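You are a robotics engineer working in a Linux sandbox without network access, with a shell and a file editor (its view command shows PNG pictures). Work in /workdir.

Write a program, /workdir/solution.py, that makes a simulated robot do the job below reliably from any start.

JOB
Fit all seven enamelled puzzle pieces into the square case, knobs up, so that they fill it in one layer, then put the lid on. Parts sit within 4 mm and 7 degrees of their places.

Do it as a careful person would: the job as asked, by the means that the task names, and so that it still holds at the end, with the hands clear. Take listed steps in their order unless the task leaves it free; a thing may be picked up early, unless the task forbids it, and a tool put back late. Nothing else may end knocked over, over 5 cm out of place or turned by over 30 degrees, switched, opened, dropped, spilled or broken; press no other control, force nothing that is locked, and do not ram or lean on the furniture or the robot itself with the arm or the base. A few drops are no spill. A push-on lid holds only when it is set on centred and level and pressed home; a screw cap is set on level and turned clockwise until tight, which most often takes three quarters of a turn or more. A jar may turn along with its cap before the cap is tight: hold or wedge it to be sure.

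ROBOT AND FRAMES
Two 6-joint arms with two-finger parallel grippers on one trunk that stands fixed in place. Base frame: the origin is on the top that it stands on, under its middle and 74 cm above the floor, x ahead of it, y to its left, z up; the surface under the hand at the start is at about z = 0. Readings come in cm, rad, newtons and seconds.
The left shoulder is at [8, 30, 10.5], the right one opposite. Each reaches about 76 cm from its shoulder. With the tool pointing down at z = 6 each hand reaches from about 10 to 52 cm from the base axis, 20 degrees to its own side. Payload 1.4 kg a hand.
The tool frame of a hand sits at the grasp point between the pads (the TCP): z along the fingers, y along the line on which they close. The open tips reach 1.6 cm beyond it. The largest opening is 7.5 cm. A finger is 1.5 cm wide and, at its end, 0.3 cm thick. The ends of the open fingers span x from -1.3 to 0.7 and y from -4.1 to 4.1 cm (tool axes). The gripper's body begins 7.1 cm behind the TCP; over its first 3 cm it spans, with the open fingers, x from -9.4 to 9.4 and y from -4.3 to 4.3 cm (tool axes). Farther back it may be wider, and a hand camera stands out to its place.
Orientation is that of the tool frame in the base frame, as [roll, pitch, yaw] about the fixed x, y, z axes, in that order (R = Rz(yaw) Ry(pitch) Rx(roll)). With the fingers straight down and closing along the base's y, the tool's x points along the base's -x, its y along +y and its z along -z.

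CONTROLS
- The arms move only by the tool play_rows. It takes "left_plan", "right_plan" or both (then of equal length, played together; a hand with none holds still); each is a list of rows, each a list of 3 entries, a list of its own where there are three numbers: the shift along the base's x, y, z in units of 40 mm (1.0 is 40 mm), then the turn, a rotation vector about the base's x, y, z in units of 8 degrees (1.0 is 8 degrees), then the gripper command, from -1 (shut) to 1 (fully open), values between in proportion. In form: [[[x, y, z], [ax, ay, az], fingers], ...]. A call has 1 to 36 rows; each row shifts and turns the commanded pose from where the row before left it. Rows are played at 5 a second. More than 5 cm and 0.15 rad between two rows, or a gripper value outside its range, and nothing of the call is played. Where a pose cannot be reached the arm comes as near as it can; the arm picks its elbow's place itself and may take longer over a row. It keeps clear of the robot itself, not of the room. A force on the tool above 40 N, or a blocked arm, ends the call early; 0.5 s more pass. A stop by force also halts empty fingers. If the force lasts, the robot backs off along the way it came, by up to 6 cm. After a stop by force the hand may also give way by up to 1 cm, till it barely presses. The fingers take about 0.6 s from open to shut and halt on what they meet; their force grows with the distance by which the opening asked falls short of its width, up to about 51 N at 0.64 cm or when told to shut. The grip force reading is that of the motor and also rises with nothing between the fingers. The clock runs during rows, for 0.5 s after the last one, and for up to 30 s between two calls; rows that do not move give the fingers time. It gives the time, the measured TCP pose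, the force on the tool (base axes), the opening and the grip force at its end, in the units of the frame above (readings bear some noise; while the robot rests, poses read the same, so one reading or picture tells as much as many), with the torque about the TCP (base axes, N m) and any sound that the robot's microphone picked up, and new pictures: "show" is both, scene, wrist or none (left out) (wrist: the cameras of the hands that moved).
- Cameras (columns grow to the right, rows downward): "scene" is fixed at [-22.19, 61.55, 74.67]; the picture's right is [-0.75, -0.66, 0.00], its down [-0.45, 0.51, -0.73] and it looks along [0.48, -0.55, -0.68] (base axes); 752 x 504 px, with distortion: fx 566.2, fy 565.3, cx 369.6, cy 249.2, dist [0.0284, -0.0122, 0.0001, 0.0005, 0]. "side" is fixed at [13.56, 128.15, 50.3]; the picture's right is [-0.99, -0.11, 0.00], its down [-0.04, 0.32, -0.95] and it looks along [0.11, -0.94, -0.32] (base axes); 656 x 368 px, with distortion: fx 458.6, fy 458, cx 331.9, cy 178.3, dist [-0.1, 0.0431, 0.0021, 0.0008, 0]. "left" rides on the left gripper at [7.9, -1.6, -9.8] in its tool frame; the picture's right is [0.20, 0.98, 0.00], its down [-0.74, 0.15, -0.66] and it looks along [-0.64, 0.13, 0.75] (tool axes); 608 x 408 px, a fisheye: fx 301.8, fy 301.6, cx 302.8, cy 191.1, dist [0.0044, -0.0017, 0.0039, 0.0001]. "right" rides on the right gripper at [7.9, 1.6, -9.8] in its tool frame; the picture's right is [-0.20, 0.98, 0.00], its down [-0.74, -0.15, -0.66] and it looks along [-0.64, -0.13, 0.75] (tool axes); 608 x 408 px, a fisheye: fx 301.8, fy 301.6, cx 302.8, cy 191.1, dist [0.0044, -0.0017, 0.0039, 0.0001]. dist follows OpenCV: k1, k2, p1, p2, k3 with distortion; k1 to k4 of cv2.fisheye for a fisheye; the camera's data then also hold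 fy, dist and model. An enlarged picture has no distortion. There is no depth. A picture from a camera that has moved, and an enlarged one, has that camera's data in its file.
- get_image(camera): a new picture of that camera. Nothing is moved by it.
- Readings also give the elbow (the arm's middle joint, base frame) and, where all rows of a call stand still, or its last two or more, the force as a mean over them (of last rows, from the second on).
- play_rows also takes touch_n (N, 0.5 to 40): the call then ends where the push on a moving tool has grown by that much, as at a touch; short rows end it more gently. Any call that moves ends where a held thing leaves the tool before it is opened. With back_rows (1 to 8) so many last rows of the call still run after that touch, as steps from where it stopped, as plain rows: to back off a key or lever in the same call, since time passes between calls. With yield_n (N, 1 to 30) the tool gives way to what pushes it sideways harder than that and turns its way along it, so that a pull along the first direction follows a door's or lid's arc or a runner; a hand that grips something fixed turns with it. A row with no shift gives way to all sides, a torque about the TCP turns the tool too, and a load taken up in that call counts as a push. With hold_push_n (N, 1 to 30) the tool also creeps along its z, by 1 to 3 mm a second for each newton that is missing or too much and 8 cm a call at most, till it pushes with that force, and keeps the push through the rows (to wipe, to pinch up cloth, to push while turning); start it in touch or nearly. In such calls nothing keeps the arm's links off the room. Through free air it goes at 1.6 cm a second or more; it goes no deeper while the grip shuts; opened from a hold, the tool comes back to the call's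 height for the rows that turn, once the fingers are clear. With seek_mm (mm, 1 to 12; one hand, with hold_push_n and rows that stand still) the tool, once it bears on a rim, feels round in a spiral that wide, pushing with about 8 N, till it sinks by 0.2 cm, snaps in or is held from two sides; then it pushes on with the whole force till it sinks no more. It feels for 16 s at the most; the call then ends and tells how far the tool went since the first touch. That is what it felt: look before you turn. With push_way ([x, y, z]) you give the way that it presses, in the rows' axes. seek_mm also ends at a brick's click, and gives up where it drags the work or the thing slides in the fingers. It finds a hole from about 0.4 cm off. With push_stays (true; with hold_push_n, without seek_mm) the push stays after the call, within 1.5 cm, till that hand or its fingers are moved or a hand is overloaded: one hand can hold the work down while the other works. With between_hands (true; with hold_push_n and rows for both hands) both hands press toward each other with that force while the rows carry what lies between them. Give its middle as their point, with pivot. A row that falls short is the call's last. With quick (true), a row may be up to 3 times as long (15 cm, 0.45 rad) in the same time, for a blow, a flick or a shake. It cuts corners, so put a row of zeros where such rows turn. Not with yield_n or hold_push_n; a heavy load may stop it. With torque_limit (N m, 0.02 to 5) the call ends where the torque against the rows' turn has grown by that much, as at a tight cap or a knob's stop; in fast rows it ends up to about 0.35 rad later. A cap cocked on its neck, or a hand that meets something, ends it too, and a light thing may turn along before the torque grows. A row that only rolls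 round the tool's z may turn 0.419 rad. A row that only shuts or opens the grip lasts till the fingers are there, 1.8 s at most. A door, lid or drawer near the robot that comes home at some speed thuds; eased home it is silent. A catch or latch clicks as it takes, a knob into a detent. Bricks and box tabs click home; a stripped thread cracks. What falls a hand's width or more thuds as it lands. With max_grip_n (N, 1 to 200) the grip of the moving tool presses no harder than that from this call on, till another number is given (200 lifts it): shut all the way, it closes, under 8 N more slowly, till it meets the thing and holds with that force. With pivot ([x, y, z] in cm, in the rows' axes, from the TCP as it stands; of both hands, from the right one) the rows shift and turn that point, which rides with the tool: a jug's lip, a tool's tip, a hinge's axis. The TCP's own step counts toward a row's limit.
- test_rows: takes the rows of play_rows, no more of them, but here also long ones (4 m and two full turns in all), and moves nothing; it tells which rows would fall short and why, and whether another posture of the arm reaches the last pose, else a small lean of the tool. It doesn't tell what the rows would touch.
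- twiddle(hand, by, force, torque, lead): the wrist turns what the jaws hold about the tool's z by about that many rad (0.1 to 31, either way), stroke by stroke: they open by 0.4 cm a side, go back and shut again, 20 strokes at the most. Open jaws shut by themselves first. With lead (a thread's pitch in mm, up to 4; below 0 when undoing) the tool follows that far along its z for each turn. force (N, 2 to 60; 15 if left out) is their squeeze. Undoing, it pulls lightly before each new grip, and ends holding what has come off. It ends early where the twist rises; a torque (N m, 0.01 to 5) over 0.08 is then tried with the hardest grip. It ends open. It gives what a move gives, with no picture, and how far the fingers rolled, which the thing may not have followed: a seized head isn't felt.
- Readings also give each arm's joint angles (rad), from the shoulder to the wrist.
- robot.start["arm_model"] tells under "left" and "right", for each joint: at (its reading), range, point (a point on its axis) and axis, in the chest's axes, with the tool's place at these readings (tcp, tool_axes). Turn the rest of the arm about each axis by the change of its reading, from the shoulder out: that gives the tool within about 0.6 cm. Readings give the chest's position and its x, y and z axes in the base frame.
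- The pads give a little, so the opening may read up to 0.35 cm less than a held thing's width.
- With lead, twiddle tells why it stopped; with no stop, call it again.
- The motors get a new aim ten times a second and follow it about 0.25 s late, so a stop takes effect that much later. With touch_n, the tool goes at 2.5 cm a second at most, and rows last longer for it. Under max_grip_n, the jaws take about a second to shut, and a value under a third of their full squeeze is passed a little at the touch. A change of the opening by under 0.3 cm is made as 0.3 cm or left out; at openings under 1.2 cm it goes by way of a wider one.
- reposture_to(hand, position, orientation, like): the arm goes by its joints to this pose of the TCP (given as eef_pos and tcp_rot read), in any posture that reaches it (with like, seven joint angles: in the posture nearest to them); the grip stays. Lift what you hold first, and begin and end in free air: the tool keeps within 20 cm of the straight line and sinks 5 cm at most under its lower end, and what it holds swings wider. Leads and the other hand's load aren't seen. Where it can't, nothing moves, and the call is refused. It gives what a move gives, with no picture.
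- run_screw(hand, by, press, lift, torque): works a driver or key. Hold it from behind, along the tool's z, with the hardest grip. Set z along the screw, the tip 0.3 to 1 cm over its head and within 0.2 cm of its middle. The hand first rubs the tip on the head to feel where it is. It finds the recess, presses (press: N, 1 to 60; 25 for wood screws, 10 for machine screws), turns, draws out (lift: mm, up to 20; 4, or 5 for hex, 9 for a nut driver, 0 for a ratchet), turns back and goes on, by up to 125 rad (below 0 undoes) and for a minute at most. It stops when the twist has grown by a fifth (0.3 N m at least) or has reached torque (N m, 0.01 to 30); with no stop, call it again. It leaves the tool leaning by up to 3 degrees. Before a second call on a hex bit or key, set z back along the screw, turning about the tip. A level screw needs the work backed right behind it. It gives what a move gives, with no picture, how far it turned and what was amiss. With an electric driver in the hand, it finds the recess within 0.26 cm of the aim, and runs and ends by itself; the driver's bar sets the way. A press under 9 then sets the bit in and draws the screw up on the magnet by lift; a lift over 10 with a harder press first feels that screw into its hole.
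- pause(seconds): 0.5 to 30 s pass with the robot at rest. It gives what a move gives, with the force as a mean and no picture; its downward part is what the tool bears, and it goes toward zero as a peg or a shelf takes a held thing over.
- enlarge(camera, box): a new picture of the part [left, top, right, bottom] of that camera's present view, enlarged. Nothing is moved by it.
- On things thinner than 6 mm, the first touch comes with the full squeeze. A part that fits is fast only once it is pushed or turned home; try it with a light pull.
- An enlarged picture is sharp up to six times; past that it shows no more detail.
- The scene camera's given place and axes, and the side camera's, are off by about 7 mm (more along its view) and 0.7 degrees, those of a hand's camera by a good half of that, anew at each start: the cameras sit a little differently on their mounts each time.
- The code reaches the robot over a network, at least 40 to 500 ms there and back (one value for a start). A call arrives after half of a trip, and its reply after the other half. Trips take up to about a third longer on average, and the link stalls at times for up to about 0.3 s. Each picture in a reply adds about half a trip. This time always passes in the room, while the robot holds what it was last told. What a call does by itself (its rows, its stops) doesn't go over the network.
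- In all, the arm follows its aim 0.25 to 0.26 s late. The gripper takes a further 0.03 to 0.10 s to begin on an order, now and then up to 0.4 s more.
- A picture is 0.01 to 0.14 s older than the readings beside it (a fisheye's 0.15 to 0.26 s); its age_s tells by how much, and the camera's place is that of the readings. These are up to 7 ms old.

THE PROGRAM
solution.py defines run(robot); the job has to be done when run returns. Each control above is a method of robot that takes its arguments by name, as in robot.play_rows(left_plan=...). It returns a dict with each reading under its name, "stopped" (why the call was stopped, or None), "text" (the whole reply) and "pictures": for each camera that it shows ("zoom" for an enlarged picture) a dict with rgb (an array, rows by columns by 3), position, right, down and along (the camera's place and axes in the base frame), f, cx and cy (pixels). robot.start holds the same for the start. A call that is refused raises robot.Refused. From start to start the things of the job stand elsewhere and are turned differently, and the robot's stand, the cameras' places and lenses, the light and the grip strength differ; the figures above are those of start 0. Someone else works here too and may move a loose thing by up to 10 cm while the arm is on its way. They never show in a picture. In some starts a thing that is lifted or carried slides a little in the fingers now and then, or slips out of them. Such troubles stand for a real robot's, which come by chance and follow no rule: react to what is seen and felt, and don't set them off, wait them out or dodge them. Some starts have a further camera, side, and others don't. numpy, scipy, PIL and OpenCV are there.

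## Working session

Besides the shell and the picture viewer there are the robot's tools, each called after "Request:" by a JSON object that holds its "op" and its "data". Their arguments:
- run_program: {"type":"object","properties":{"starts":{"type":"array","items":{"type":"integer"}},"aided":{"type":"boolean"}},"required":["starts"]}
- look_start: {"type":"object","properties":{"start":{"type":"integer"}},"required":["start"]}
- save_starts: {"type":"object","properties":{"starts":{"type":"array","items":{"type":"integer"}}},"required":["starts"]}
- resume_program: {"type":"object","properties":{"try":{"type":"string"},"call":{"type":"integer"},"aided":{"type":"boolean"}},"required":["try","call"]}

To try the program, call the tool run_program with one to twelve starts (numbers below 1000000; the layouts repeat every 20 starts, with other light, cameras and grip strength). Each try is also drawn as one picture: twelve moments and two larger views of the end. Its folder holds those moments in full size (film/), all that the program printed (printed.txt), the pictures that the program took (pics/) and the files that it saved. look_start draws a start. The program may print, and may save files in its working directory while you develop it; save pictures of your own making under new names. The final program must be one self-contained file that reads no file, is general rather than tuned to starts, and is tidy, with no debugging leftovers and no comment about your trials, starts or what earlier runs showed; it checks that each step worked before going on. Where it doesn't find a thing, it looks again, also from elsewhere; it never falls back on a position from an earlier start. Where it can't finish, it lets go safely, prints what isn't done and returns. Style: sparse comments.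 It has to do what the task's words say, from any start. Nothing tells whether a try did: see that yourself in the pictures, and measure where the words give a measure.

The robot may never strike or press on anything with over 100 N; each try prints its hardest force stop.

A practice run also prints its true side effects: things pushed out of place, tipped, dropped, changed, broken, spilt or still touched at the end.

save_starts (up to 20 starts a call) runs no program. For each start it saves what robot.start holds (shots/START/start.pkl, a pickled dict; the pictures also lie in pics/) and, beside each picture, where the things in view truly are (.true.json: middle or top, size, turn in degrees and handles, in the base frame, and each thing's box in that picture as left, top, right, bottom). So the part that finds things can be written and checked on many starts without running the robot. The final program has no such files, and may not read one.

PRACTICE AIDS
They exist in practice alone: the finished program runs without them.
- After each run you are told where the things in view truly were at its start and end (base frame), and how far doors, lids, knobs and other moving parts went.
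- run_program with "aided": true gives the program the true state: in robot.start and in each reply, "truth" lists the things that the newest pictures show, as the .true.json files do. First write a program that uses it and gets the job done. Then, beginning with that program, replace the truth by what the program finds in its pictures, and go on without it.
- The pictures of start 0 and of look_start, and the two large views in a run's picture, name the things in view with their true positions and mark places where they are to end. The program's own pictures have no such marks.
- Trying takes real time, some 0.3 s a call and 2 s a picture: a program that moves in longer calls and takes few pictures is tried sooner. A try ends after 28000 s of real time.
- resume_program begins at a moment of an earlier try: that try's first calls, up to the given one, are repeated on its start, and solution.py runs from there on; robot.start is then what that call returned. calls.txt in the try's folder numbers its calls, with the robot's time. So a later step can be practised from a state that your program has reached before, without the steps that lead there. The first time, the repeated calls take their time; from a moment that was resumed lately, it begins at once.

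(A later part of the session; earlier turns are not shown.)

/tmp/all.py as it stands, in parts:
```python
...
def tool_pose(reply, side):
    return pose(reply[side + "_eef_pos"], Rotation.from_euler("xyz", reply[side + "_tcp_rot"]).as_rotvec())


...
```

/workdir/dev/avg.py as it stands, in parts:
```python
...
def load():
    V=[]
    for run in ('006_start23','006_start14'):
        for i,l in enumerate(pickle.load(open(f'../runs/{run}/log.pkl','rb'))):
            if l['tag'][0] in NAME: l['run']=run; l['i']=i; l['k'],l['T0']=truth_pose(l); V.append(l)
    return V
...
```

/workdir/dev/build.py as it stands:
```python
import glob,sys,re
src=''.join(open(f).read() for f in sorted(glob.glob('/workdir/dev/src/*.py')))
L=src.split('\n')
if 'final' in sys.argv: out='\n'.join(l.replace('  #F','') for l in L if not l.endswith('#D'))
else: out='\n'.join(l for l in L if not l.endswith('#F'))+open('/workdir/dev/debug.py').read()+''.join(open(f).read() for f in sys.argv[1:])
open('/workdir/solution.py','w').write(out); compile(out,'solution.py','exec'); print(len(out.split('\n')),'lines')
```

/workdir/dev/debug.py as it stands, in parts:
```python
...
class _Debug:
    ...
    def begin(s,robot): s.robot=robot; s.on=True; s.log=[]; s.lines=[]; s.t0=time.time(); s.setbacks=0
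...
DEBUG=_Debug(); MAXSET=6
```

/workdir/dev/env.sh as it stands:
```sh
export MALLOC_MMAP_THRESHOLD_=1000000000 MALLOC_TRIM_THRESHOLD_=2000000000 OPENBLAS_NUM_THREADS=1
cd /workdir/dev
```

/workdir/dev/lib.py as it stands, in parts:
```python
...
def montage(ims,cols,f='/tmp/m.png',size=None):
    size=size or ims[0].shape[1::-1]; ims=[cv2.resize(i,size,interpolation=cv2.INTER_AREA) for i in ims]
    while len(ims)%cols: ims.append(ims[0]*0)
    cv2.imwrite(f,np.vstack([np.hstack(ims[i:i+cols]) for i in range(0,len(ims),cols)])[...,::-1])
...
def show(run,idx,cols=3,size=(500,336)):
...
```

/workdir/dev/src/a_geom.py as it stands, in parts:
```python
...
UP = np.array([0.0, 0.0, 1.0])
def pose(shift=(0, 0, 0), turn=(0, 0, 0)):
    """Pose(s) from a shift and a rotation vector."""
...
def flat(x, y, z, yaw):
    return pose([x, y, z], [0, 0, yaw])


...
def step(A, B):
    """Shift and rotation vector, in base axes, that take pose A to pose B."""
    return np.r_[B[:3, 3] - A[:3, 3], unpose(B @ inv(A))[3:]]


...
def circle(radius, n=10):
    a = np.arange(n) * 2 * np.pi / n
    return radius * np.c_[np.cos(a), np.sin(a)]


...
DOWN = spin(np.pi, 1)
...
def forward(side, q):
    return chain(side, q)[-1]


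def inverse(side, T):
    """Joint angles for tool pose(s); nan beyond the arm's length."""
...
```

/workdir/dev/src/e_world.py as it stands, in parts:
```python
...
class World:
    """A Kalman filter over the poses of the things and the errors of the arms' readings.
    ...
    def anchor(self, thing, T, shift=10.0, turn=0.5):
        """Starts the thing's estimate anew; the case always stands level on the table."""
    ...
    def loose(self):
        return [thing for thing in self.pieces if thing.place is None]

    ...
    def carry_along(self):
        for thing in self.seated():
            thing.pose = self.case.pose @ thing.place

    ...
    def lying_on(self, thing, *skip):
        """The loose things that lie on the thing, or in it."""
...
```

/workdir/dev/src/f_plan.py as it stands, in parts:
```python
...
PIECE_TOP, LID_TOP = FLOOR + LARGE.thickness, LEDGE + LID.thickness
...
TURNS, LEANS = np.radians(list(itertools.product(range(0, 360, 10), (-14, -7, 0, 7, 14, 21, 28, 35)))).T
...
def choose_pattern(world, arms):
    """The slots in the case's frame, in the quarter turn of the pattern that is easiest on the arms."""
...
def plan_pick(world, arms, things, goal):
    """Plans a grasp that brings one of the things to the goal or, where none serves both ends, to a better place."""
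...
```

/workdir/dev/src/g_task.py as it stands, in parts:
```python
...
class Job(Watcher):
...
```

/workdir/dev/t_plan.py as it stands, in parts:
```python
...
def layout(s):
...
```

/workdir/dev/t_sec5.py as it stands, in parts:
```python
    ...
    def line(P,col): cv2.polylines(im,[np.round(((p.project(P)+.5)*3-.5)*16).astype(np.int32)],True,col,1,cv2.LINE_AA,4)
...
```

```bash
. /workdir/dev/env.sh; cat > t_plan2.py <<'E'
from t_plan import *
class A:
    def __init__(s,n): s.name=n; s.offsets=np.zeros(6)
arms=[A('left'),A('right')]
for s in range(20):
    w=World()
    for m,T in layout(s):
        t=next(t for t in w.things if t.model is m and not t.sure); w.anchor(t,T)
    t0=time.time(); slots=choose_pattern(w,arms); out=[]
    on=[(t.model.name,[o.model.name for o in w.lying_on(t)]) for t in w.things if t.sure and w.lying_on(t)]
    for i,(m,P) in enumerate(slots):
        try: p=plan_pick(w,arms,[t for t in w.loose() if t.model is m and t.sure],w.case.pose@P)
        except Setback as e: out.append('X'); continue
        p.thing.place=P; p.thing.slot=i; w.carry_along(); out.append('%s%.1f/%d'%(p.arm.name[0],p.cost,np.degrees(LEANS[p.grasp[1]]).round()))
    p=plan_pick(w,arms,[w.lid],w.case.pose@pose(LID_TOP*UP)); out.append('%s%.1f/%d'%(p.arm.name[0],p.cost,np.degrees(LEANS[p.grasp[1]]).round()))
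    print(s,' '.join(out),on,'%.1fs'%(time.time()-t0))
E
python t_plan2.py
```

```text
0 l0.0/-7 l0.1/-14 l0.6/-14 l0.0/0 r0.1/7 l0.1/-14 r0.0/7 r0.1/-14 [] 0.4s
1 l0.0/0 l0.0/7 l0.4/14 l0.0/0 r0.0/0 l0.0/-7 r0.0/0 r0.1/-7 [] 0.4s
2 l0.2/-14 l0.2/14 l0.1/-7 r0.0/0 r0.0/0 l0.0/7 r0.0/0 r0.0/0 [] 0.4s
3 l0.0/0 l0.1/7 l0.0/0 l0.0/0 r0.0/0 l0.0/7 r0.0/0 r0.0/-7 [] 0.4s
4 r0.0/7 r1.5/21 r0.0/7 r0.0/0 r0.0/0 l1.2/14 r0.0/0 r0.3/14 [] 0.4s
5 l0.0/0 l0.0/0 l0.1/-14 l0.1/7 l0.0/0 l0.4/14 r1.3/21 r1.4/21 [] 0.5s
6 l0.0/-7 l0.0/0 l0.0/0 l0.1/7 r0.0/7 l0.0/0 r0.1/-14 r0.1/-14 [] 0.4s
7 l0.0/0 l0.0/-7 l0.0/0 l0.0/7 l0.0/0 l0.1/7 l0.1/7 l0.5/14 [] 0.4s
8 l0.0/0 l0.0/-7 l0.0/0 l0.0/0 l0.0/0 l1.1/14 l0.1/7 r2.3/7 [] 0.7s
9 l0.0/0 l0.0/0 l0.0/0 l0.0/0 l0.0/0 l0.0/0 l0.0/0 l0.8/21 [] 0.4s
10 l0.1/7 l0.0/0 l0.0/7 l0.1/-14 r0.0/0 l0.0/-7 r0.0/0 r0.1/7 [] 0.5s
11 r0.1/-14 r0.9/14 r1.3/14 r0.0/0 r0.0/0 l2.5/14 r0.0/0 r0.0/-7 [] 0.7s
12 l0.1/-14 l0.0/7 r0.0/7 r0.0/0 r0.0/0 l0.0/7 r0.0/0 r0.0/0 [] 0.4s
13 l0.0/0 l0.1/-14 l0.1/-7 l0.0/0 r0.0/0 l0.1/7 r0.0/0 r0.0/0 [] 0.4s
14 l0.0/7 l0.0/0 l0.0/0 l0.0/0 r0.0/0 l0.0/0 r0.0/0 r0.0/0 [] 0.4s
15 r0.9/21 r1.6/21 r0.0/7 r0.0/0 r0.0/0 l0.8/21 r0.0/0 r0.6/14 [] 0.4s
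16 r0.0/0 l0.0/7 l0.2/-14 r0.0/0 r0.0/0 l0.1/-14 r0.0/0 r0.2/14 [] 0.4s
17 l0.6/14 l0.1/7 r0.3/14 r0.0/0 r0.0/0 l0.1/-14 r0.0/0 r0.0/0 [] 0.4s
18 l0.5/14 l0.1/7 r0.1/-14 r0.0/0 r0.0/0 l0.3/-14 r0.0/0 r0.0/0 [] 0.4s
19 l0.0/0 l0.0/0 r0.0/0 l0.0/7 r0.0/0 l0.0/-7 r0.0/0 r0.1/7 [] 0.4s
```

Request:
{"op": "run_program", "data": {"starts": [3], "aided": true}}

```text
start 3: the program ran to its end; ended at 1184 s after 1069 calls; force stops 0; side effects: none; picture: runs/014_start3/film.png
truly, at the start (base frame, cm): square case middle [32.1, -1.8, 1.4], turned -88.0 degrees; large triangle middle [37.8, 24.5, 2.6], turned 38.0 degrees; large triangle middle [27.4, 40.8, 2.3], turned 151.0 degrees; medium triangle middle [45.1, 14.8, 2.6], turned 0.0 degrees; square block middle [46.2, 35.6, 2.6], turned -134.0 degrees; slanted block middle [25.5, 16.7, 2.6], turned -86.0 degrees; small triangle middle [22.4, -22.0, 2.6], turned 77.0 degrees; small triangle middle [23.2, -39.9, 2.6], turned -163.0 degrees; enamelled lid middle [41.3, -32.2, 3.5], turned 7.0 degrees; puzzle board middle [36.5, 24.9, 0.5], turned -88.0 degrees; lid board middle [33.1, -27.5, 0.5], turned -83.0 degrees
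truly, at the end (base frame, cm): square case middle [32.1, -1.8, 1.4], turned -88.0 degrees; large triangle middle [32.2, -5.4, 2.6], turned 2.0 degrees; large triangle middle [28.4, -1.9, 2.6], turned -87.0 degrees; medium triangle middle [37.4, 3.7, 2.6], turned -43.0 degrees; square block middle [35.8, -1.7, 2.6], turned 2.0 degrees; slanted block middle [30.0, 3.6, 2.6], turned 2.0 degrees; small triangle middle [32.1, 0.1, 2.6], turned -179.0 degrees; small triangle middle [37.7, -5.3, 2.6], turned 92.0 degrees; enamelled lid middle [32.0, -1.7, 4.7], turned 2.0 degrees
Trying again: the small triangle is not seen where it lay.
Trying again: the small triangle does not go into its slot.
Trying again: the small triangle does not go into its slot.
real 850 s, 321 pictures, 3 setbacks
```

View /workdir/runs/014_start3/film.png

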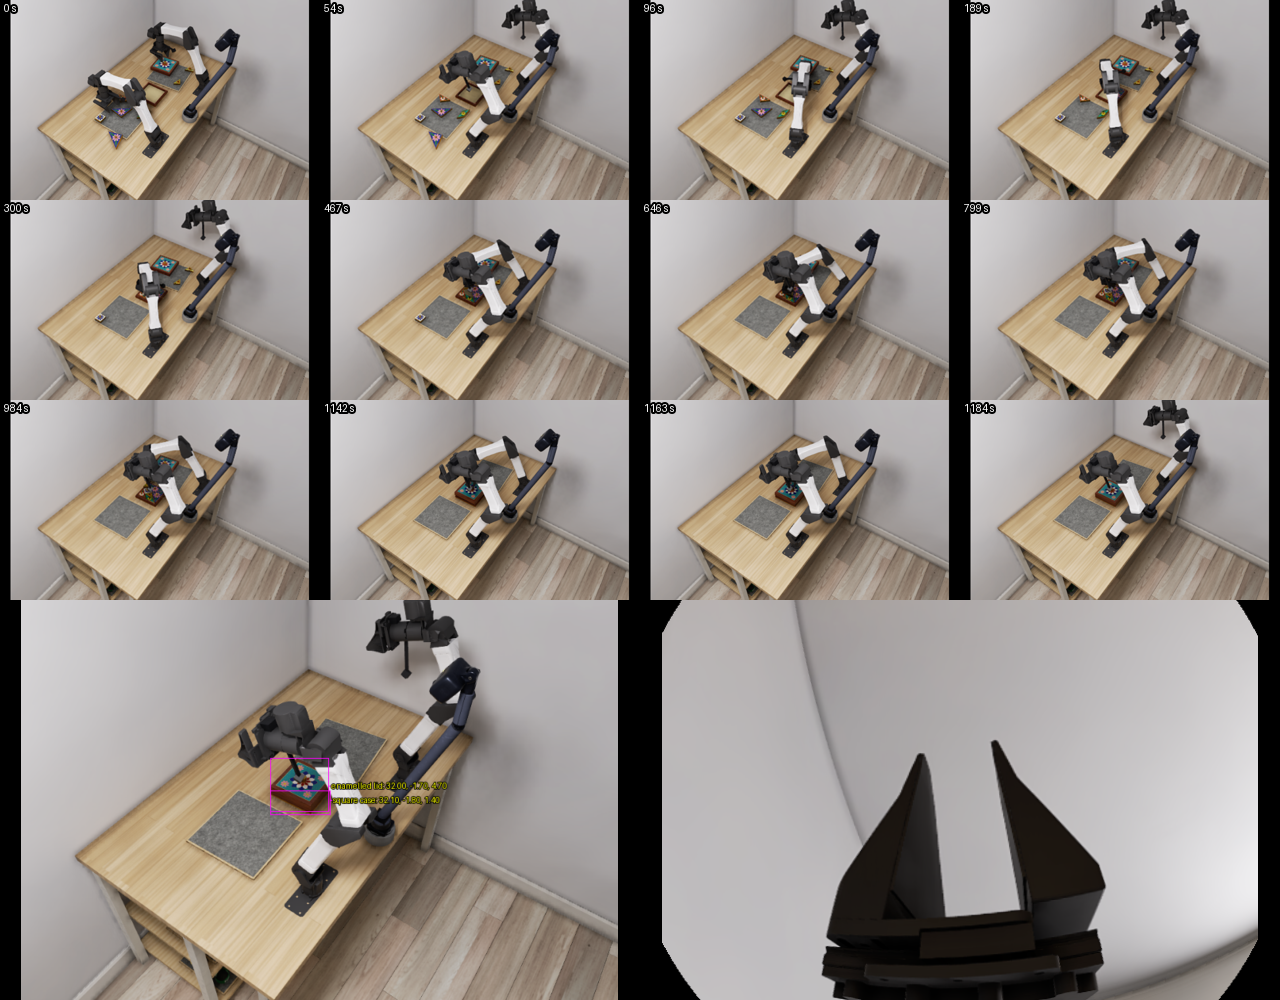

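```bash
cd /workdir; grep -v -E "lower|expects|track" runs/014_start3/notes.txt | cut -c1-150 | grep -v "hold True" | head -150
```

```text
   7.3 p1 found left case 0.77 [32.21 -0.90 -1.25] False 1
   7.3 p2 found left slanted piece 0.71 [25.51 15.49 1.88] False 1
   7.3 p4 found left small triangle 0.87 [22.20 -23.71 2.22] False 2
   7.3 p5 found left medium triangle 0.75 [45.13 12.88 1.85] False 1
   7.3 p6 found left medium triangle 0.74 [45.11 12.91 1.94] True 0
  30.0 p10 found right lid 0.99 [42.00 -32.14 4.78] False 1
  30.0 p11 found right small triangle 0.69 [23.97 -39.12 4.47] False 1
  38.4 p13 found left large triangle 0.98 [27.85 41.28 1.37] False 2
  38.4 p15 found left square 1.00 [45.99 35.17 1.66] False 1
  64.8 p19 found scene large triangle 0.97 [38.78 26.27 3.26] False 1
  64.8 p20 plan large triangle left 0.00 0 [290.00 0.00] [28.01 41.26 1.46]
  80.2 p22 gripped 1.16 [-0.02 0.04 -0.07 0.00 0.01 -0.01]
  89.8 p24 insert large triangle [-0.05 0.00] [0.09 0.00] 0.19
  96.8 p27 align [0.11 -0.18 0.17] 0.25 0.10
 102.3 p29 align [0.10 0.06 0.04] 0.16 0.10
 104.8 p31 align [0.04 0.12 -0.01] 0.13 0.10
 110.4 p33 align [0.00 0.08 -0.10] 0.09 0.10
 123.2 p35 align [0.05 0.13 -0.00] 0.15 0.10
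 126.7 p37 align [0.08 0.01 0.11] 0.11 0.10
 130.3 p39 align [0.05 0.04 -0.05] 0.07 0.10
 136.0 p40 seated large triangle 0.83 [-0.08 -0.05] 0.63 dz 0.09 tilt 2.08
 136.0 p40 plan large triangle left 0.03 0 [50.00 7.00] [38.78 26.27 3.26]
 144.3 p41 plan large triangle left 0.03 0 [50.00 7.00] [37.74 24.31 2.31]
 154.6 p43 gripped 1.16 [-0.00 0.02 0.11 0.01 -0.00 0.00]
 159.3 p45 insert large triangle [-0.00 -0.05] [0.08 0.01] 0.11
 166.5 p48 align [0.01 -0.26 0.22] 0.27 0.08
 172.1 p50 align [-0.06 -0.12 -0.00] 0.18 0.08
 177.8 p52 align [0.02 -0.02 0.09] 0.03 0.08
 190.6 p54 align [0.03 0.01 0.05] 0.03 0.10
 196.4 p55 seated large triangle 0.83 [-0.07 -0.02] 0.93 dz -0.01 tilt 0.99
 196.4 p55 seated large triangle 0.93 [0.06 -0.04] 0.13 dz 0.03 tilt 0.41
 196.4 p55 plan medium triangle left 0.01 1 [260.00 0.00] [44.95 14.18 1.97]
 210.3 p57 gripped 1.13 [-0.02 0.03 -0.10 -0.00 0.00 0.00]
 214.5 p59 insert medium triangle [0.06 0.06] [-0.20 -0.20] 0.31
 219.7 p62 align [0.09 0.21 0.09] 0.27 0.15
 221.5 p64 align [0.15 0.14 0.10] 0.22 0.15
 223.3 p66 align [0.10 -0.00 0.13] 0.10 0.15
 231.9 p68 align [-0.01 0.18 0.02] 0.20 0.10
 235.8 p70 align [0.05 0.10 0.07] 0.13 0.10
 241.6 p72 align [0.03 0.14 -0.05] 0.15 0.10
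 244.7 p74 align [0.04 0.11 0.08] 0.13 0.10
 246.9 p76 align [0.05 0.09 0.10] 0.11 0.10
 253.1 p78 align [0.06 -0.01 0.03] 0.07 0.10
 269.4 p81 seated medium triangle 0.78 [0.08 -0.27] 0.36 dz 0.08 tilt 1.60
 269.4 p81 plan slanted piece left 0.00 0 [190.00 0.00] [25.50 16.72 2.48]
 282.9 p83 gripped 1.13 [0.02 0.02 0.02 0.00 -0.00 0.00]
 288.3 p85 insert slanted piece [-0.11 0.01] [-0.09 -0.07] 0.10
 293.4 p88 align [-0.02 -0.01 0.04] 0.03 0.08
 303.1 p90 align [0.02 -0.09 -0.07] 0.12 0.10
 308.9 p92 align [0.01 -0.05 -0.06] 0.05 0.10
 315.2 p93 seated large triangle 0.87 [-0.06 -0.01] 1.09 dz 0.07 tilt 0.34
 315.2 p93 seated large triangle 0.99 [0.04 -0.04] 0.04 dz -0.09 tilt 0.45
 315.2 p93 seated slanted piece 0.88 [-0.04 0.00] 0.36 dz -0.02 tilt 2.24
 315.2 p93 plan small triangle right 0.00 0 [40.00 0.00] [22.55 -22.64 2.25]
 325.2 p96 SETBACK the small triangle is not seen where it lay
 344.7 p100 found left small triangle 0.86 [22.64 -22.95 2.12] False 1
 344.7 p100 plan small triangle right 0.00 0 [40.00 0.00] [24.03 -38.68 4.27]
 355.5 p101 plan small triangle right 0.00 0 [40.00 0.00] [22.71 -39.65 3.33]
 365.9 p103 gripped 1.13 [0.03 0.04 -0.07 0.00 0.00 -0.00]
 376.8 p105 insert small triangle [0.05 -0.08] [0.03 -0.08] 0.07
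 376.8 p106 hold False 0.40 26 [-0.04 0.08 -0.06 -1.18 0.13 0.03]
 384.0 p107 hold False 0.44 28 [-0.06 0.09 -0.07 0.19 0.19 0.21]
 384.0 p108 align [0.21 -0.10 0.07] 0.24 0.08
 388.8 p109 hold False 0.44 28 [-0.06 0.09 -0.07 -0.19 0.42 0.13]
 388.8 p110 align [0.09 -0.05 -0.05] 0.12 0.08
 392.7 p111 hold False 0.45 28 [-0.08 0.10 -0.07 0.39 0.04 0.17]
 392.7 p112 align [0.10 -0.01 -0.01] 0.10 0.08
 397.6 p113 hold False 0.57 29 [-0.17 0.28 -0.11 19.31 26.92 1.80]
 397.6 p114 align [0.12 -0.04 -0.01] 0.13 0.08
 402.4 p115 hold False 0.46 28 [-0.09 0.11 -0.09 0.18 0.12 0.10]
 402.4 p116 align [0.21 -0.01 0.08] 0.21 0.08
 408.2 p117 hold False 0.47 28 [-0.10 0.12 -0.10 0.03 0.18 0.09]
 408.2 p118 align [0.24 -0.14 0.11] 0.28 0.08
 408.2 p118 SETBACK the small triangle does not go into its slot
 410.4 p119 insert small triangle [0.05 -0.08] [0.03 -0.08] 0.07
 410.4 p120 hold False 0.49 26 [-0.14 0.21 -0.04 1.99 15.03 0.08]
 417.8 p121 hold False 0.46 28 [-0.09 0.11 -0.06 -0.16 0.32 -0.04]
 417.8 p122 align [0.05 -0.15 -0.21] 0.16 0.08
 424.0 p123 hold False 0.47 28 [-0.10 0.12 -0.07 -0.11 0.31 0.01]
 424.0 p124 align [0.20 -0.15 -0.06] 0.25 0.08
 429.8 p125 hold False 0.46 28 [-0.09 0.11 -0.07 -0.02 0.24 -0.10]
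 429.8 p126 align [0.09 -0.08 -0.13] 0.12 0.08
 435.6 p127 hold False 0.57 28 [0.01 -0.02 0.49 18.95 39.06 5.60]
 435.6 p128 align [0.20 -0.04 0.17] 0.21 0.08
 441.4 p129 hold False 0.47 28 [-0.10 0.12 -0.09 -0.07 0.35 -0.09]
 441.4 p130 align [0.25 -0.01 0.09] 0.25 0.08
 444.1 p131 hold False 0.47 28 [-0.10 0.11 -0.08 -0.03 0.24 -0.14]
 444.1 p132 align [0.07 -0.05 -0.12] 0.09 0.08
 456.1 p133 hold False 0.50 30 [-0.11 0.12 -0.09 -0.14 0.39 -0.23]
 456.1 p134 align [0.22 -0.02 -0.07] 0.22 0.10
 462.0 p135 hold False 0.49 30 [-0.10 0.11 -0.08 -0.19 0.42 -0.25]
 462.0 p136 align [0.21 -0.06 0.20] 0.23 0.10
 466.8 p137 hold False 0.52 31 [-0.10 0.11 -0.07 -0.09 0.28 -0.27]
 466.8 p138 align [0.19 -0.07 -0.01] 0.21 0.10
 471.7 p139 hold False 0.52 31 [-0.10 0.10 -0.07 -0.22 0.39 -0.28]
 471.7 p140 align [0.18 -0.08 -0.01] 0.20 0.10
 477.6 p141 hold False 0.50 30 [-0.10 0.10 -0.08 -0.24 0.43 -0.33]
 477.6 p142 align [0.14 -0.02 0.10] 0.14 0.10
 483.6 p143 hold False 0.52 31 [-0.09 0.09 -0.05 -0.39 0.19 -0.30]
 483.6 p144 align [0.03 -0.13 -0.14] 0.14 0.10
 489.5 p145 seated large triangle 0.91 [0.02 -0.05] 0.03 dz 0.06 tilt 0.92
 489.5 p145 seated small triangle 0.69 [-0.01 -0.08] 0.83 dz 0.25 tilt 1.75
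 489.5 p145 plan square left 0.02 0 [60.00 7.00] [46.03 35.11 2.40]
 510.4 p147 gripped 1.13 [-0.02 0.08 0.08 -0.00 -0.00 0.00]
 515.7 p149 insert square [-0.04 -0.10] [-0.04 -0.10] 0.04
 523.7 p152 align [0.10 -0.01 -0.06] 0.10 0.08
 529.6 p154 align [0.01 -0.08 0.23] 0.08 0.08
 535.5 p156 align [0.21 -0.08 0.13] 0.23 0.08
 541.5 p158 align [0.12 0.02 -0.05] 0.12 0.08
 547.2 p160 align [0.05 0.00 0.11] 0.05 0.08
 556.1 p162 align [0.05 -0.03 -0.03] 0.07 0.10
 562.1 p163 seated large triangle 0.97 [-0.07 -0.01] 0.93 dz -0.17 tilt 0.44
 562.1 p163 seated large triangle 0.98 [0.02 -0.03] 0.01 dz -0.03 tilt 0.84
 562.1 p163 seated slanted piece 0.63 [-0.04 0.02] 0.84 dz -0.15 tilt 2.27
 562.1 p163 seated small triangle 0.81 [-0.03 -0.05] 0.59 dz 0.40 tilt 0.71
 562.1 p163 seated square 0.90 [0.02 -0.08] 0.26 dz 0.30 tilt 0.22
 562.1 p163 plan small triangle right 0.01 0 [290.00 0.00] [21.85 -23.11 2.13]
 579.4 p165 gripped 1.11 [0.01 -0.10 0.01 -0.00 -0.00 -0.00]
 585.4 p167 insert small triangle [0.00 0.01] [-0.02 -0.03] 0.10
 585.4 p168 hold False 0.40 31 [0.02 0.05 -0.07 0.15 -0.14 -0.14]
 592.6 p169 hold False 0.40 31 [0.02 0.03 -0.04 0.03 -0.04 -0.08]
 592.6 p170 align [0.07 -0.06 -0.23] 0.10 0.08
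 598.8 p171 hold False 0.41 32 [0.03 0.02 -0.05 0.18 -0.01 -0.12]
 598.8 p172 align [0.08 -0.08 -0.03] 0.11 0.08
 604.7 p173 hold False 0.41 32 [0.04 0.01 -0.04 0.23 0.03 -0.15]
 604.7 p174 align [0.07 -0.08 -0.10] 0.11 0.08
 610.7 p175 hold False 0.40 31 [0.04 0.02 -0.04 0.30 -0.07 -0.26]
 610.7 p176 align [0.17 0.03 0.15] 0.18 0.08
 614.9 p177 hold False 0.41 32 [0.05 0.01 -0.04 0.27 0.07 -0.22]
 614.9 p178 align [0.07 -0.09 0.03] 0.12 0.08
 621.1 p179 hold False 0.41 32 [0.05 0.01 -0.04 0.30 0.04 -0.28]
 621.1 p180 align [0.15 -0.13 -0.11] 0.20 0.08
 631.1 p181 hold False 0.42 32 [0.05 0.01 -0.03 0.37 0.10 -0.34]
 631.1 p182 align [0.09 -0.16 -0.21] 0.19 0.08
 637.1 p183 hold False 0.39 30 [0.06 0.01 -0.04 0.39 0.08 -0.41]
 637.1 p184 align [0.10 0.01 0.12] 0.11 0.08
 643.0 p185 hold False 0.39 30 [0.06 0.01 -0.04 0.42 0.12 -0.44]
 643.0 p186 align [0.11 -0.00 -0.08] 0.12 0.08
 649.1 p187 hold False 0.38 29 [0.06 0.01 -0.05 0.46 0.08 -0.51]
 649.1 p188 align [0.16 -0.00 0.03] 0.16 0.08
 655.4 p189 hold False 0.37 28 [0.06 0.00 -0.03 0.40 0.05 -0.57]
 655.4 p190 align [0.22 0.03 0.06] 0.23 0.08
 661.4 p191 hold False 0.38 29 [0.06 0.00 -0.04 0.42 0.06 -0.60]
 661.4 p192 align [0.24 -0.07 -0.05] 0.26 0.08
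 661.4 p192 SETBACK the small triangle does not go into its slot
 663.5 p193 insert small triangle [0.00 0.01] [-0.02 -0.03] 0.10
 663.5 p194 hold False 0.38 29 [0.06 0.01 -0.04 0.54 -0.07 -0.73]
 670.6 p195 hold False 0.42 32 [0.06 0.00 -0.03 0.44 0.08 -0.68]
 670.6 p196 align [0.08 -0.18 -0.30] 0.20 0.08
 676.7 p197 hold False 0.37 28 [0.07 0.01 -0.04 0.52 -0.06 -0.84]
```

```bash
cd /workdir; awk '$1>700' runs/014_start3/notes.txt | grep -v -E "lower|expects|track|hold F" | cut -c1-150 | grep -v "hold True" | tail -n 75; tail -n 32 runs/014_start3/notes.txt | grep -E "lower|expects"; . dev/env.sh; python -c "
from lib import *
show('014',[95,106,168,67,81,163],3,(500,500))"
```

```text
 865.5 p242 align [0.11 0.04 0.04] 0.12 0.08
 873.5 p244 align [0.18 0.05 0.01] 0.21 0.08
 879.4 p246 align [0.20 0.05 0.03] 0.21 0.08
 885.3 p248 align [0.20 -0.03 0.01] 0.21 0.08
 889.2 p250 align [0.17 -0.06 -0.07] 0.18 0.08
 893.1 p252 align [0.19 -0.04 -0.02] 0.19 0.08
 899.0 p254 align [0.20 -0.03 -0.11] 0.21 0.08
 909.1 p256 align [0.13 -0.01 -0.08] 0.16 0.10
 913.1 p258 align [0.14 -0.04 -0.07] 0.15 0.10
 916.0 p260 align [0.16 -0.14 0.01] 0.23 0.10
 918.1 p262 align [0.15 -0.10 -0.01] 0.19 0.10
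 923.2 p264 align [0.08 0.01 -0.02] 0.11 0.10
 928.2 p266 align [0.14 -0.05 -0.08] 0.16 0.10
 934.2 p267 seated large triangle 0.90 [-0.07 0.01] 1.10 dz -0.03 tilt 0.54
 934.2 p267 seated large triangle 0.97 [-0.03 -0.00] 0.19 dz -0.13 tilt 0.54
 934.2 p267 seated slanted piece 0.85 [-0.10 0.04] 1.24 dz -0.07 tilt 1.57
 934.2 p267 seated small triangle 0.66 [0.06 -0.08] 0.35 dz 0.54 tilt 3.23
 934.2 p267 seated square 0.95 [0.12 -0.09] 0.04 dz 0.17 tilt 0.90
 934.2 p267 plan small triangle right 0.00 0 [220.00 0.00] [37.81 -5.82 3.23]
 952.6 p269 gripped 1.13 [-0.03 -0.00 -0.05 -0.00 0.00 -0.00]
 956.0 p271 insert small triangle [0.05 -0.08] [0.05 -0.08] 0.06
 962.7 p274 align [0.17 -0.10 -0.16] 0.23 0.08
 968.7 p276 align [0.05 0.10 0.15] 0.13 0.08
 974.5 p278 align [0.07 0.17 -0.09] 0.19 0.08
 980.6 p280 align [0.15 0.10 0.10] 0.19 0.08
 986.8 p282 align [0.02 0.01 -0.05] 0.02 0.08
 996.0 p284 align [0.03 0.07 0.10] 0.08 0.10
1003.0 p285 seated large triangle 0.91 [-0.05 0.02] 0.77 dz -0.04 tilt 0.71
1003.0 p285 seated large triangle 0.97 [-0.04 -0.03] 0.10 dz -0.17 tilt 0.39
1003.0 p285 seated square 0.99 [0.12 -0.09] 0.39 dz 0.21 tilt 1.31
1003.0 p285 seated small triangle 0.89 [0.06 -0.07] 0.34 dz 0.11 tilt 0.82
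1008.5 p286 seated large triangle 0.78 [-0.06 0.02] 0.93 dz -0.06 tilt 0.82
1008.5 p286 seated large triangle 0.85 [-0.04 -0.02] 0.03 dz -0.01 tilt 1.32
1008.5 p286 seated medium triangle 0.66 [0.06 -0.17] 0.30 dz -0.08 tilt 0.82
1008.5 p286 seated slanted piece 0.91 [-0.05 0.07] 0.03 dz -0.07 tilt 1.42
1008.5 p286 seated square 0.70 [0.11 -0.10] 0.34 dz 0.66 tilt 1.44
1016.7 p287 seated small triangle 0.55 [0.08 -0.08] 0.24 dz 0.22 tilt 0.58
1026.6 p288 seated small triangle 0.97 [0.14 0.08] 1.37 dz 0.29 tilt 1.01
1026.6 p288 plan square left 0.02 0 [240.00 7.00] [35.00 -2.21 3.36]
1045.7 p290 gripped 1.11 [0.03 0.06 0.02 -0.00 -0.00 0.00]
1048.8 p292 insert square [0.04 -0.04] [0.04 -0.12] 0.10
1053.0 p295 align [-0.02 0.01 -0.06] 0.04 0.08
1067.3 p297 align [0.07 0.00 -0.03] 0.08 0.10
1073.2 p298 seated large triangle 0.93 [-0.08 0.02] 0.97 dz -0.26 tilt 0.69
1073.2 p298 seated large triangle 0.98 [-0.04 -0.01] 0.07 dz -0.22 tilt 0.64
1073.2 p298 seated slanted piece 0.57 [-0.03 0.06] 0.42 dz -0.30 tilt 1.86
1073.2 p298 seated small triangle 0.82 [0.05 -0.07] 0.13 dz 0.40 tilt 0.58
1073.2 p298 seated square 0.94 [0.08 -0.00] 0.19 dz 0.25 tilt 0.45
1080.8 p299 seated large triangle 0.85 [-0.07 -0.00] 0.82 dz 0.01 tilt 0.97
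1080.8 p299 seated large triangle 0.98 [-0.05 -0.02] 0.02 dz -0.21 tilt 0.37
1080.8 p299 seated slanted piece 0.53 [-0.04 0.05] 0.10 dz 0.04 tilt 1.44
1080.8 p299 seated small triangle 0.91 [0.14 0.08] 1.36 dz 0.29 tilt 1.48
1080.8 p299 seated small triangle 0.81 [0.04 -0.06] 0.52 dz 0.27 tilt 0.41
1080.8 p299 seated square 0.99 [0.10 -0.00] 0.20 dz 0.31 tilt 0.92
1087.5 p300 seated medium triangle 0.63 [0.06 -0.16] 0.25 dz -0.04 tilt 1.62
1087.5 p300 plan lid right 0.00 0 [300.00 0.00] [40.45 -32.76 3.30]
1108.4 p302 gripped 2.08 [-0.05 0.05 -0.02 0.00 -0.00 -0.00]
1128.3 p310 TRUTH lid-case [0.00 0.10 0.85] 3.00 1 believed [0.00 0.05 1.14 -0.05 -0.18 0.04]
1131.5 p311 TRUTH lid-case [0.00 0.10 0.75] 3.00 0 believed [0.03 0.12 0.68 -0.21 0.13 3.08]
1131.5 p311 lid [0.73 0.69 0.63 0.67] [0.03 0.11 0.68]
1137.6 p312 TRUTH lid-case [0.30 0.00 1.25] 0.00 1 believed [0.29 -0.03 1.24 -0.01 -0.10 0.02]
1141.8 p313 TRUTH lid-case [0.30 0.10 0.75] 0.00 1 believed [0.34 0.16 0.76 0.05 -0.15 0.02]
1141.8 p313 lid [0.73 0.77 0.79 0.74] [0.34 0.15 0.76]
1147.8 p314 TRUTH lid-case [0.20 0.40 1.05] 0.00 1 believed [0.26 0.34 1.03 0.05 -0.05 -0.18]
1152.0 p315 TRUTH lid-case [0.10 0.40 0.65] 0.00 1 believed [0.15 0.43 0.60 -1.05 -0.17 0.37]
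1152.0 p315 lid [0.73 0.78 0.47 0.43] [0.16 0.42 0.60]
1158.0 p316 TRUTH lid-case [-0.20 0.30 1.15] 0.00 1 believed [-0.25 0.30 1.23 0.28 0.21 0.18]
1162.2 p317 TRUTH lid-case [-0.10 0.30 0.75] 0.00 1 believed [-0.05 0.39 0.78 -0.68 -0.93 -0.34]
1162.2 p317 lid [0.75 1.01 0.81 0.54] [-0.04 0.39 0.78]
1168.2 p318 TRUTH lid-case [-0.30 -0.10 1.15] 0.00 1 believed [-0.31 -0.04 1.24 0.14 -0.15 0.09]
1175.5 p319 TRUTH lid-case [-0.20 0.00 0.25] 0.00 2 believed [-0.20 0.11 0.20 -0.05 -1.37 0.16]
1175.5 p319 lid [0.01 0.41 0.38 -0.02] [-0.20 0.11 0.20]
1179.0 p320 lid [0.07 -0.06 -0.07 0.06] [-0.05 0.11 -0.00]
1179.0 p320 TRUTH lid-case [-0.10 0.10 0.05] 0.00 0 believed [-0.06 0.10 -0.00 -0.04 0.44 0.41]
1183.8 p320 END real 848 s errors [-0.13 0.41 0.69 -0.28 -1.54 -0.72 -0.00 0.00 0.00 -0.00 -0.00 0.00 -0.43 0.42 -0.60 0.20 0.26 0.35 -0.96 0.36 -0.29
1150.0 p314 lower 0.95 [-0.05 0.05 -0.20] [0.90 2.20 0.10]
1151.0 p314 lower 0.76 [0.02 -0.03 -0.29] [2.00 2.10 1.30]
1152.0 p314 lower 0.57 [0.04 -0.06 -0.36] [-0.40 0.70 1.00]
1159.2 p316 lower 1.34 [0.11 -0.05 -0.16] [0.50 0.10 -2.10]
1160.2 p316 lower 1.14 [-0.05 -0.12 -0.11] [1.30 0.30 -1.70]
1161.2 p316 lower 0.95 [-0.02 -0.11 -0.16] [1.70 2.10 -0.60]
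1162.2 p316 lower 0.76 [-0.06 -0.05 -0.32] [1.90 1.60 1.90]
1169.4 p318 lower 1.35 [0.02 0.07 -0.14] [-3.00 -0.80 -2.40]
1170.4 p318 lower 1.16 [0.04 -0.12 -0.26] [-0.30 -0.90 -1.00]
1171.4 p318 lower 0.96 [0.02 -0.05 -0.02] [0.30 0.30 -2.00]
1172.4 p318 lower 0.77 [-0.03 -0.05 -0.05] [0.40 0.70 -1.00]
1173.4 p318 lower 0.58 [-0.07 -0.05 -0.06] [0.70 0.10 -0.80]
1174.5 p318 lower 0.39 [-0.04 -0.02 -0.22] [1.20 1.90 1.50]
1175.5 p318 lower 0.19 [-0.06 -0.01 -0.34] [-0.40 -0.80 0.40]
1179.0 p320 expects right lid 0.98 [0.14 -0.01 -0.20 0.01 1.81 0.25] 0.00
```

View /tmp/m.png

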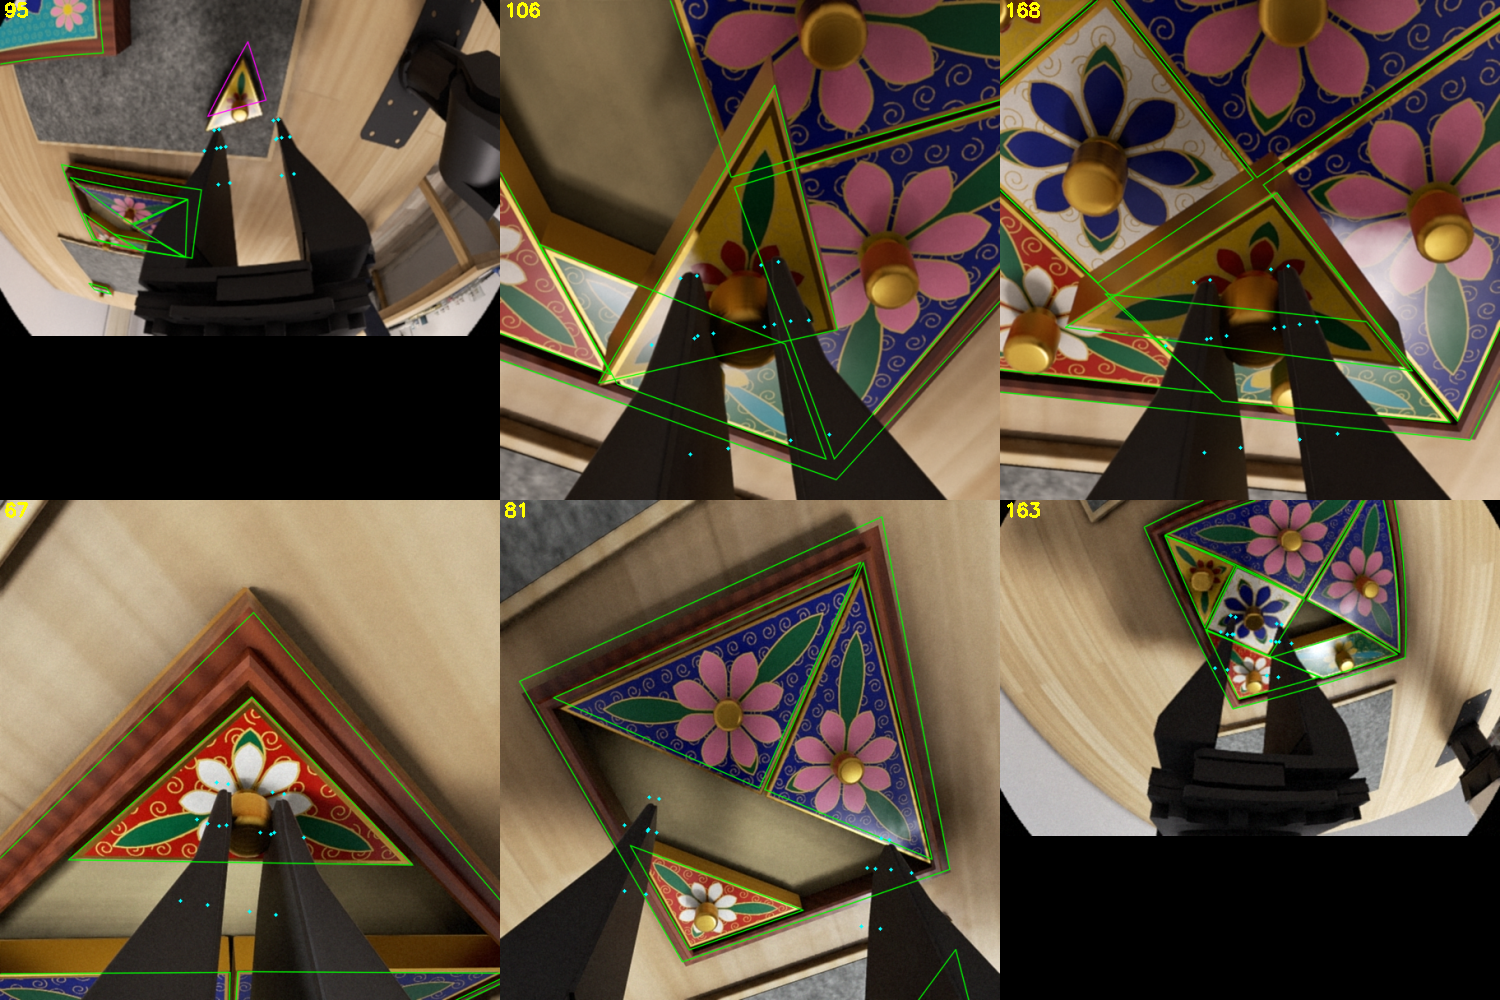

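```bash
. /workdir/dev/env.sh; cat > probe2.py <<'E'

def run(robot):
    import pickle
    DEBUG.begin(robot)
    job=Job(robot); DEBUG.job=job
    side='right'; out=[]
    C=[tool_pose(robot.start,side)]
    def go(qs,rest=1,tag=''):
        rows=[]
        for q in qs:
            T=forward(side,q); d=step(C[0],T); C[0]=T
            rows.append([(d[:3]/4).tolist(),(np.degrees(d[3:])/8).tolist(),0.0])
        rows+=[[[0,0,0],[0,0,0],0.0]]*rest
        r=robot.play_rows(right_plan=rows)
        out.append((tag,inverse(side,C[0]),inverse(side,tool_pose(r,side)),r[side+'_force'],r['time'],r['stopped']))
    for H in (flat(32,-3,11,0.6)@DOWN,flat(44,-38,11,-0.8)@DOWN):
        q0=inverse(side,H); go(np.linspace(inverse(side,C[0]),q0,25)[1:],tag='far')
        for i in range(3): go([],tag='rest')
        inc=np.radians([.1,.1,.1,.2,.3,.4]); q=q0.copy()
        for n,s in ((14,1),(28,-1),(28,1)):
            for i in range(n): q=q+s*inc; go([q],tag='ramp')
        rng=np.random.default_rng(0)
        for i in range(40):
            q=q0+inc*rng.normal(size=6)*8; go([q],tag='rand',rest=1+2*(i%2))
    pickle.dump(out,open('fric.pkl','wb'))
E
python build.py probe2.py
```

```text
1432 lines
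```

Request:
{"op": "run_program", "data": {"starts": [3], "aided": true}}

```text
start 3: the program crashed; ended at 96 s after 89 calls; force stops 0; side effects: none; picture: runs/015_start3/film.png
truly, at the start (base frame, cm): square case middle [32.1, -1.8, 1.4], turned -88.0 degrees; large triangle middle [37.8, 24.5, 2.6], turned 38.0 degrees; large triangle middle [27.4, 40.8, 2.3], turned 151.0 degrees; medium triangle middle [45.1, 14.8, 2.6], turned 0.0 degrees; square block middle [46.2, 35.6, 2.6], turned -134.0 degrees; slanted block middle [25.5, 16.7, 2.6], turned -86.0 degrees; small triangle middle [22.4, -22.0, 2.6], turned 77.0 degrees; small triangle middle [23.2, -39.9, 2.6], turned -163.0 degrees; enamelled lid middle [41.3, -32.2, 3.5], turned 7.0 degrees; puzzle board middle [36.5, 24.9, 0.5], turned -88.0 degrees; lid board middle [33.1, -27.5, 0.5], turned -83.0 degrees
truly, at the end (base frame, cm): square case middle [32.1, -1.8, 1.4], turned -88.0 degrees; large triangle middle [37.8, 24.5, 2.6], turned 38.0 degrees; large triangle middle [27.4, 40.8, 2.3], turned 151.0 degrees; medium triangle middle [45.1, 14.8, 2.6], turned 0.0 degrees; square block middle [46.2, 35.6, 2.6], turned -134.0 degrees; slanted block middle [25.5, 16.7, 2.6], turned -86.0 degrees; small triangle middle [22.4, -22.0, 2.6], turned 77.0 degrees; small triangle middle [23.2, -39.9, 2.6], turned -163.0 degrees; enamelled lid middle [41.3, -32.2, 3.5], turned 7.0 degrees; puzzle board middle [36.5, 24.9, 0.5], turned -88.0 degrees; lid board middle [33.1, -27.5, 0.5], turned -83.0 degrees
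Traceback (most recent call last):
  File "solution.py", line 1430, in run
    q=q0+inc*rng.normal(size=6)*8; go([q],tag='rand',rest=1+2*(i%2))
                                   ~~^^^^^^^^^^^^^^^^^^^^^^^^^^^^^^^
  File "solution.py", line 1420, in go
    r=robot.play_rows(right_plan=rows)
Refused: row 1 steps farther than a row can; nothing moved
```

```bash
. /workdir/dev/env.sh; sed -i 's/q=q0+inc\*rng.normal(size=6)\*8;/q=q0+inc*rng.uniform(-9,9,size=6);/' probe2.py; python build.py probe2.py
```

```text
1432 lines
```

Request:
{"op": "run_program", "data": {"starts": [3], "aided": true}}

```text
start 3: the program crashed; ended at 79 s after 75 calls; force stops 0; side effects: none; picture: runs/016_start3/film.png
truly, at the start (base frame, cm): square case middle [32.1, -1.8, 1.4], turned -88.0 degrees; large triangle middle [37.8, 24.5, 2.6], turned 38.0 degrees; large triangle middle [27.4, 40.8, 2.3], turned 151.0 degrees; medium triangle middle [45.1, 14.8, 2.6], turned 0.0 degrees; square block middle [46.2, 35.6, 2.6], turned -134.0 degrees; slanted block middle [25.5, 16.7, 2.6], turned -86.0 degrees; small triangle middle [22.4, -22.0, 2.6], turned 77.0 degrees; small triangle middle [23.2, -39.9, 2.6], turned -163.0 degrees; enamelled lid middle [41.3, -32.2, 3.5], turned 7.0 degrees; puzzle board middle [36.5, 24.9, 0.5], turned -88.0 degrees; lid board middle [33.1, -27.5, 0.5], turned -83.0 degrees
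truly, at the end (base frame, cm): square case middle [32.1, -1.8, 1.4], turned -88.0 degrees; large triangle middle [37.8, 24.5, 2.6], turned 38.0 degrees; large triangle middle [27.4, 40.8, 2.3], turned 151.0 degrees; medium triangle middle [45.1, 14.8, 2.6], turned 0.0 degrees; square block middle [46.2, 35.6, 2.6], turned -134.0 degrees; slanted block middle [25.5, 16.7, 2.6], turned -86.0 degrees; small triangle middle [22.4, -22.0, 2.6], turned 77.0 degrees; small triangle middle [23.2, -39.9, 2.6], turned -163.0 degrees; enamelled lid middle [41.3, -32.2, 3.5], turned 7.0 degrees; puzzle board middle [36.5, 24.9, 0.5], turned -88.0 degrees; lid board middle [33.1, -27.5, 0.5], turned -83.0 degrees
Traceback (most recent call last):
  File "solution.py", line 1430, in run
    q=q0+inc*rng.uniform(-9,9,size=6); go([q],tag='rand',rest=1+2*(i%2))
                                       ~~^^^^^^^^^^^^^^^^^^^^^^^^^^^^^^^
  File "solution.py", line 1420, in go
    r=robot.play_rows(right_plan=rows)
Refused: row 1 steps farther than a row can; nothing moved
```

```bash
. /workdir/dev/env.sh; sed -i "s/q=q0+inc\*rng.uniform(-9,9,size=6); go(\[q\]/p=q; q=q0+inc*rng.uniform(-9,9,size=6); go([(p+q)\/2,q]/" probe2.py; python build.py probe2.py
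```

```text
1432 lines
```

Request:
{"op": "run_program", "data": {"starts": [3], "aided": true}}

```text
start 3: the program ran to its end; ended at 272 s after 228 calls; force stops 0; side effects: none; picture: runs/017_start3/film.png
truly, at the start (base frame, cm): square case middle [32.1, -1.8, 1.4], turned -88.0 degrees; large triangle middle [37.8, 24.5, 2.6], turned 38.0 degrees; large triangle middle [27.4, 40.8, 2.3], turned 151.0 degrees; medium triangle middle [45.1, 14.8, 2.6], turned 0.0 degrees; square block middle [46.2, 35.6, 2.6], turned -134.0 degrees; slanted block middle [25.5, 16.7, 2.6], turned -86.0 degrees; small triangle middle [22.4, -22.0, 2.6], turned 77.0 degrees; small triangle middle [23.2, -39.9, 2.6], turned -163.0 degrees; enamelled lid middle [41.3, -32.2, 3.5], turned 7.0 degrees; puzzle board middle [36.5, 24.9, 0.5], turned -88.0 degrees; lid board middle [33.1, -27.5, 0.5], turned -83.0 degrees
truly, at the end (base frame, cm): square case middle [32.1, -1.8, 1.4], turned -88.0 degrees; large triangle middle [37.8, 24.5, 2.6], turned 38.0 degrees; large triangle middle [27.4, 40.8, 2.3], turned 151.0 degrees; medium triangle middle [45.1, 14.8, 2.6], turned 0.0 degrees; square block middle [46.2, 35.6, 2.6], turned -134.0 degrees; slanted block middle [25.5, 16.7, 2.6], turned -86.0 degrees; small triangle middle [22.4, -22.0, 2.6], turned 77.0 degrees; small triangle middle [23.2, -39.9, 2.6], turned -163.0 degrees; enamelled lid middle [41.3, -32.2, 3.5], turned 7.0 degrees; puzzle board middle [36.5, 24.9, 0.5], turned -88.0 degrees; lid board middle [33.1, -27.5, 0.5], turned -83.0 degrees
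```

```bash
. /workdir/dev/env.sh; cat > t_fric.py <<'E'
from lib import *
o=pickle.load(open(sorted(glob.glob('/workdir/runs/*/fric.pkl'))[-1],'rb'))
C=np.degrees([x[1] for x in o]); M=np.degrees([x[2] for x in o]); n=len(o)//2
ims=[]
for h in (0,1):
  for j in range(6):
    im=np.full((270,760,3),255,np.uint8); c=C[h*n:(h+1)*n,j]; m=M[h*n:(h+1)*n,j]; k=(60,60,60,30,20,15)[j]
    for y in range(-8,9): cv2.line(im,(0,135-y*k),(760,135-y*k),(225,225,225))
    for v,col in ((c,(0,0,255)),(m,(255,0,0))):
        P=np.c_[np.arange(n)*6.5+5,135-(v-c[0])*k].astype(np.int32); cv2.polylines(im,[P],False,col,1,cv2.LINE_AA)
        for p in P: cv2.circle(im,tuple(p),2,col,-1)
    cv2.putText(im,'J%d'%(j+1),(4,18),0,.6,(0,0,0),1); ims.append(im)
montage([ims[h*6+j] for j in range(6) for h in (0,1)],2)
E
python t_fric.py
```

```text
(no output)
```

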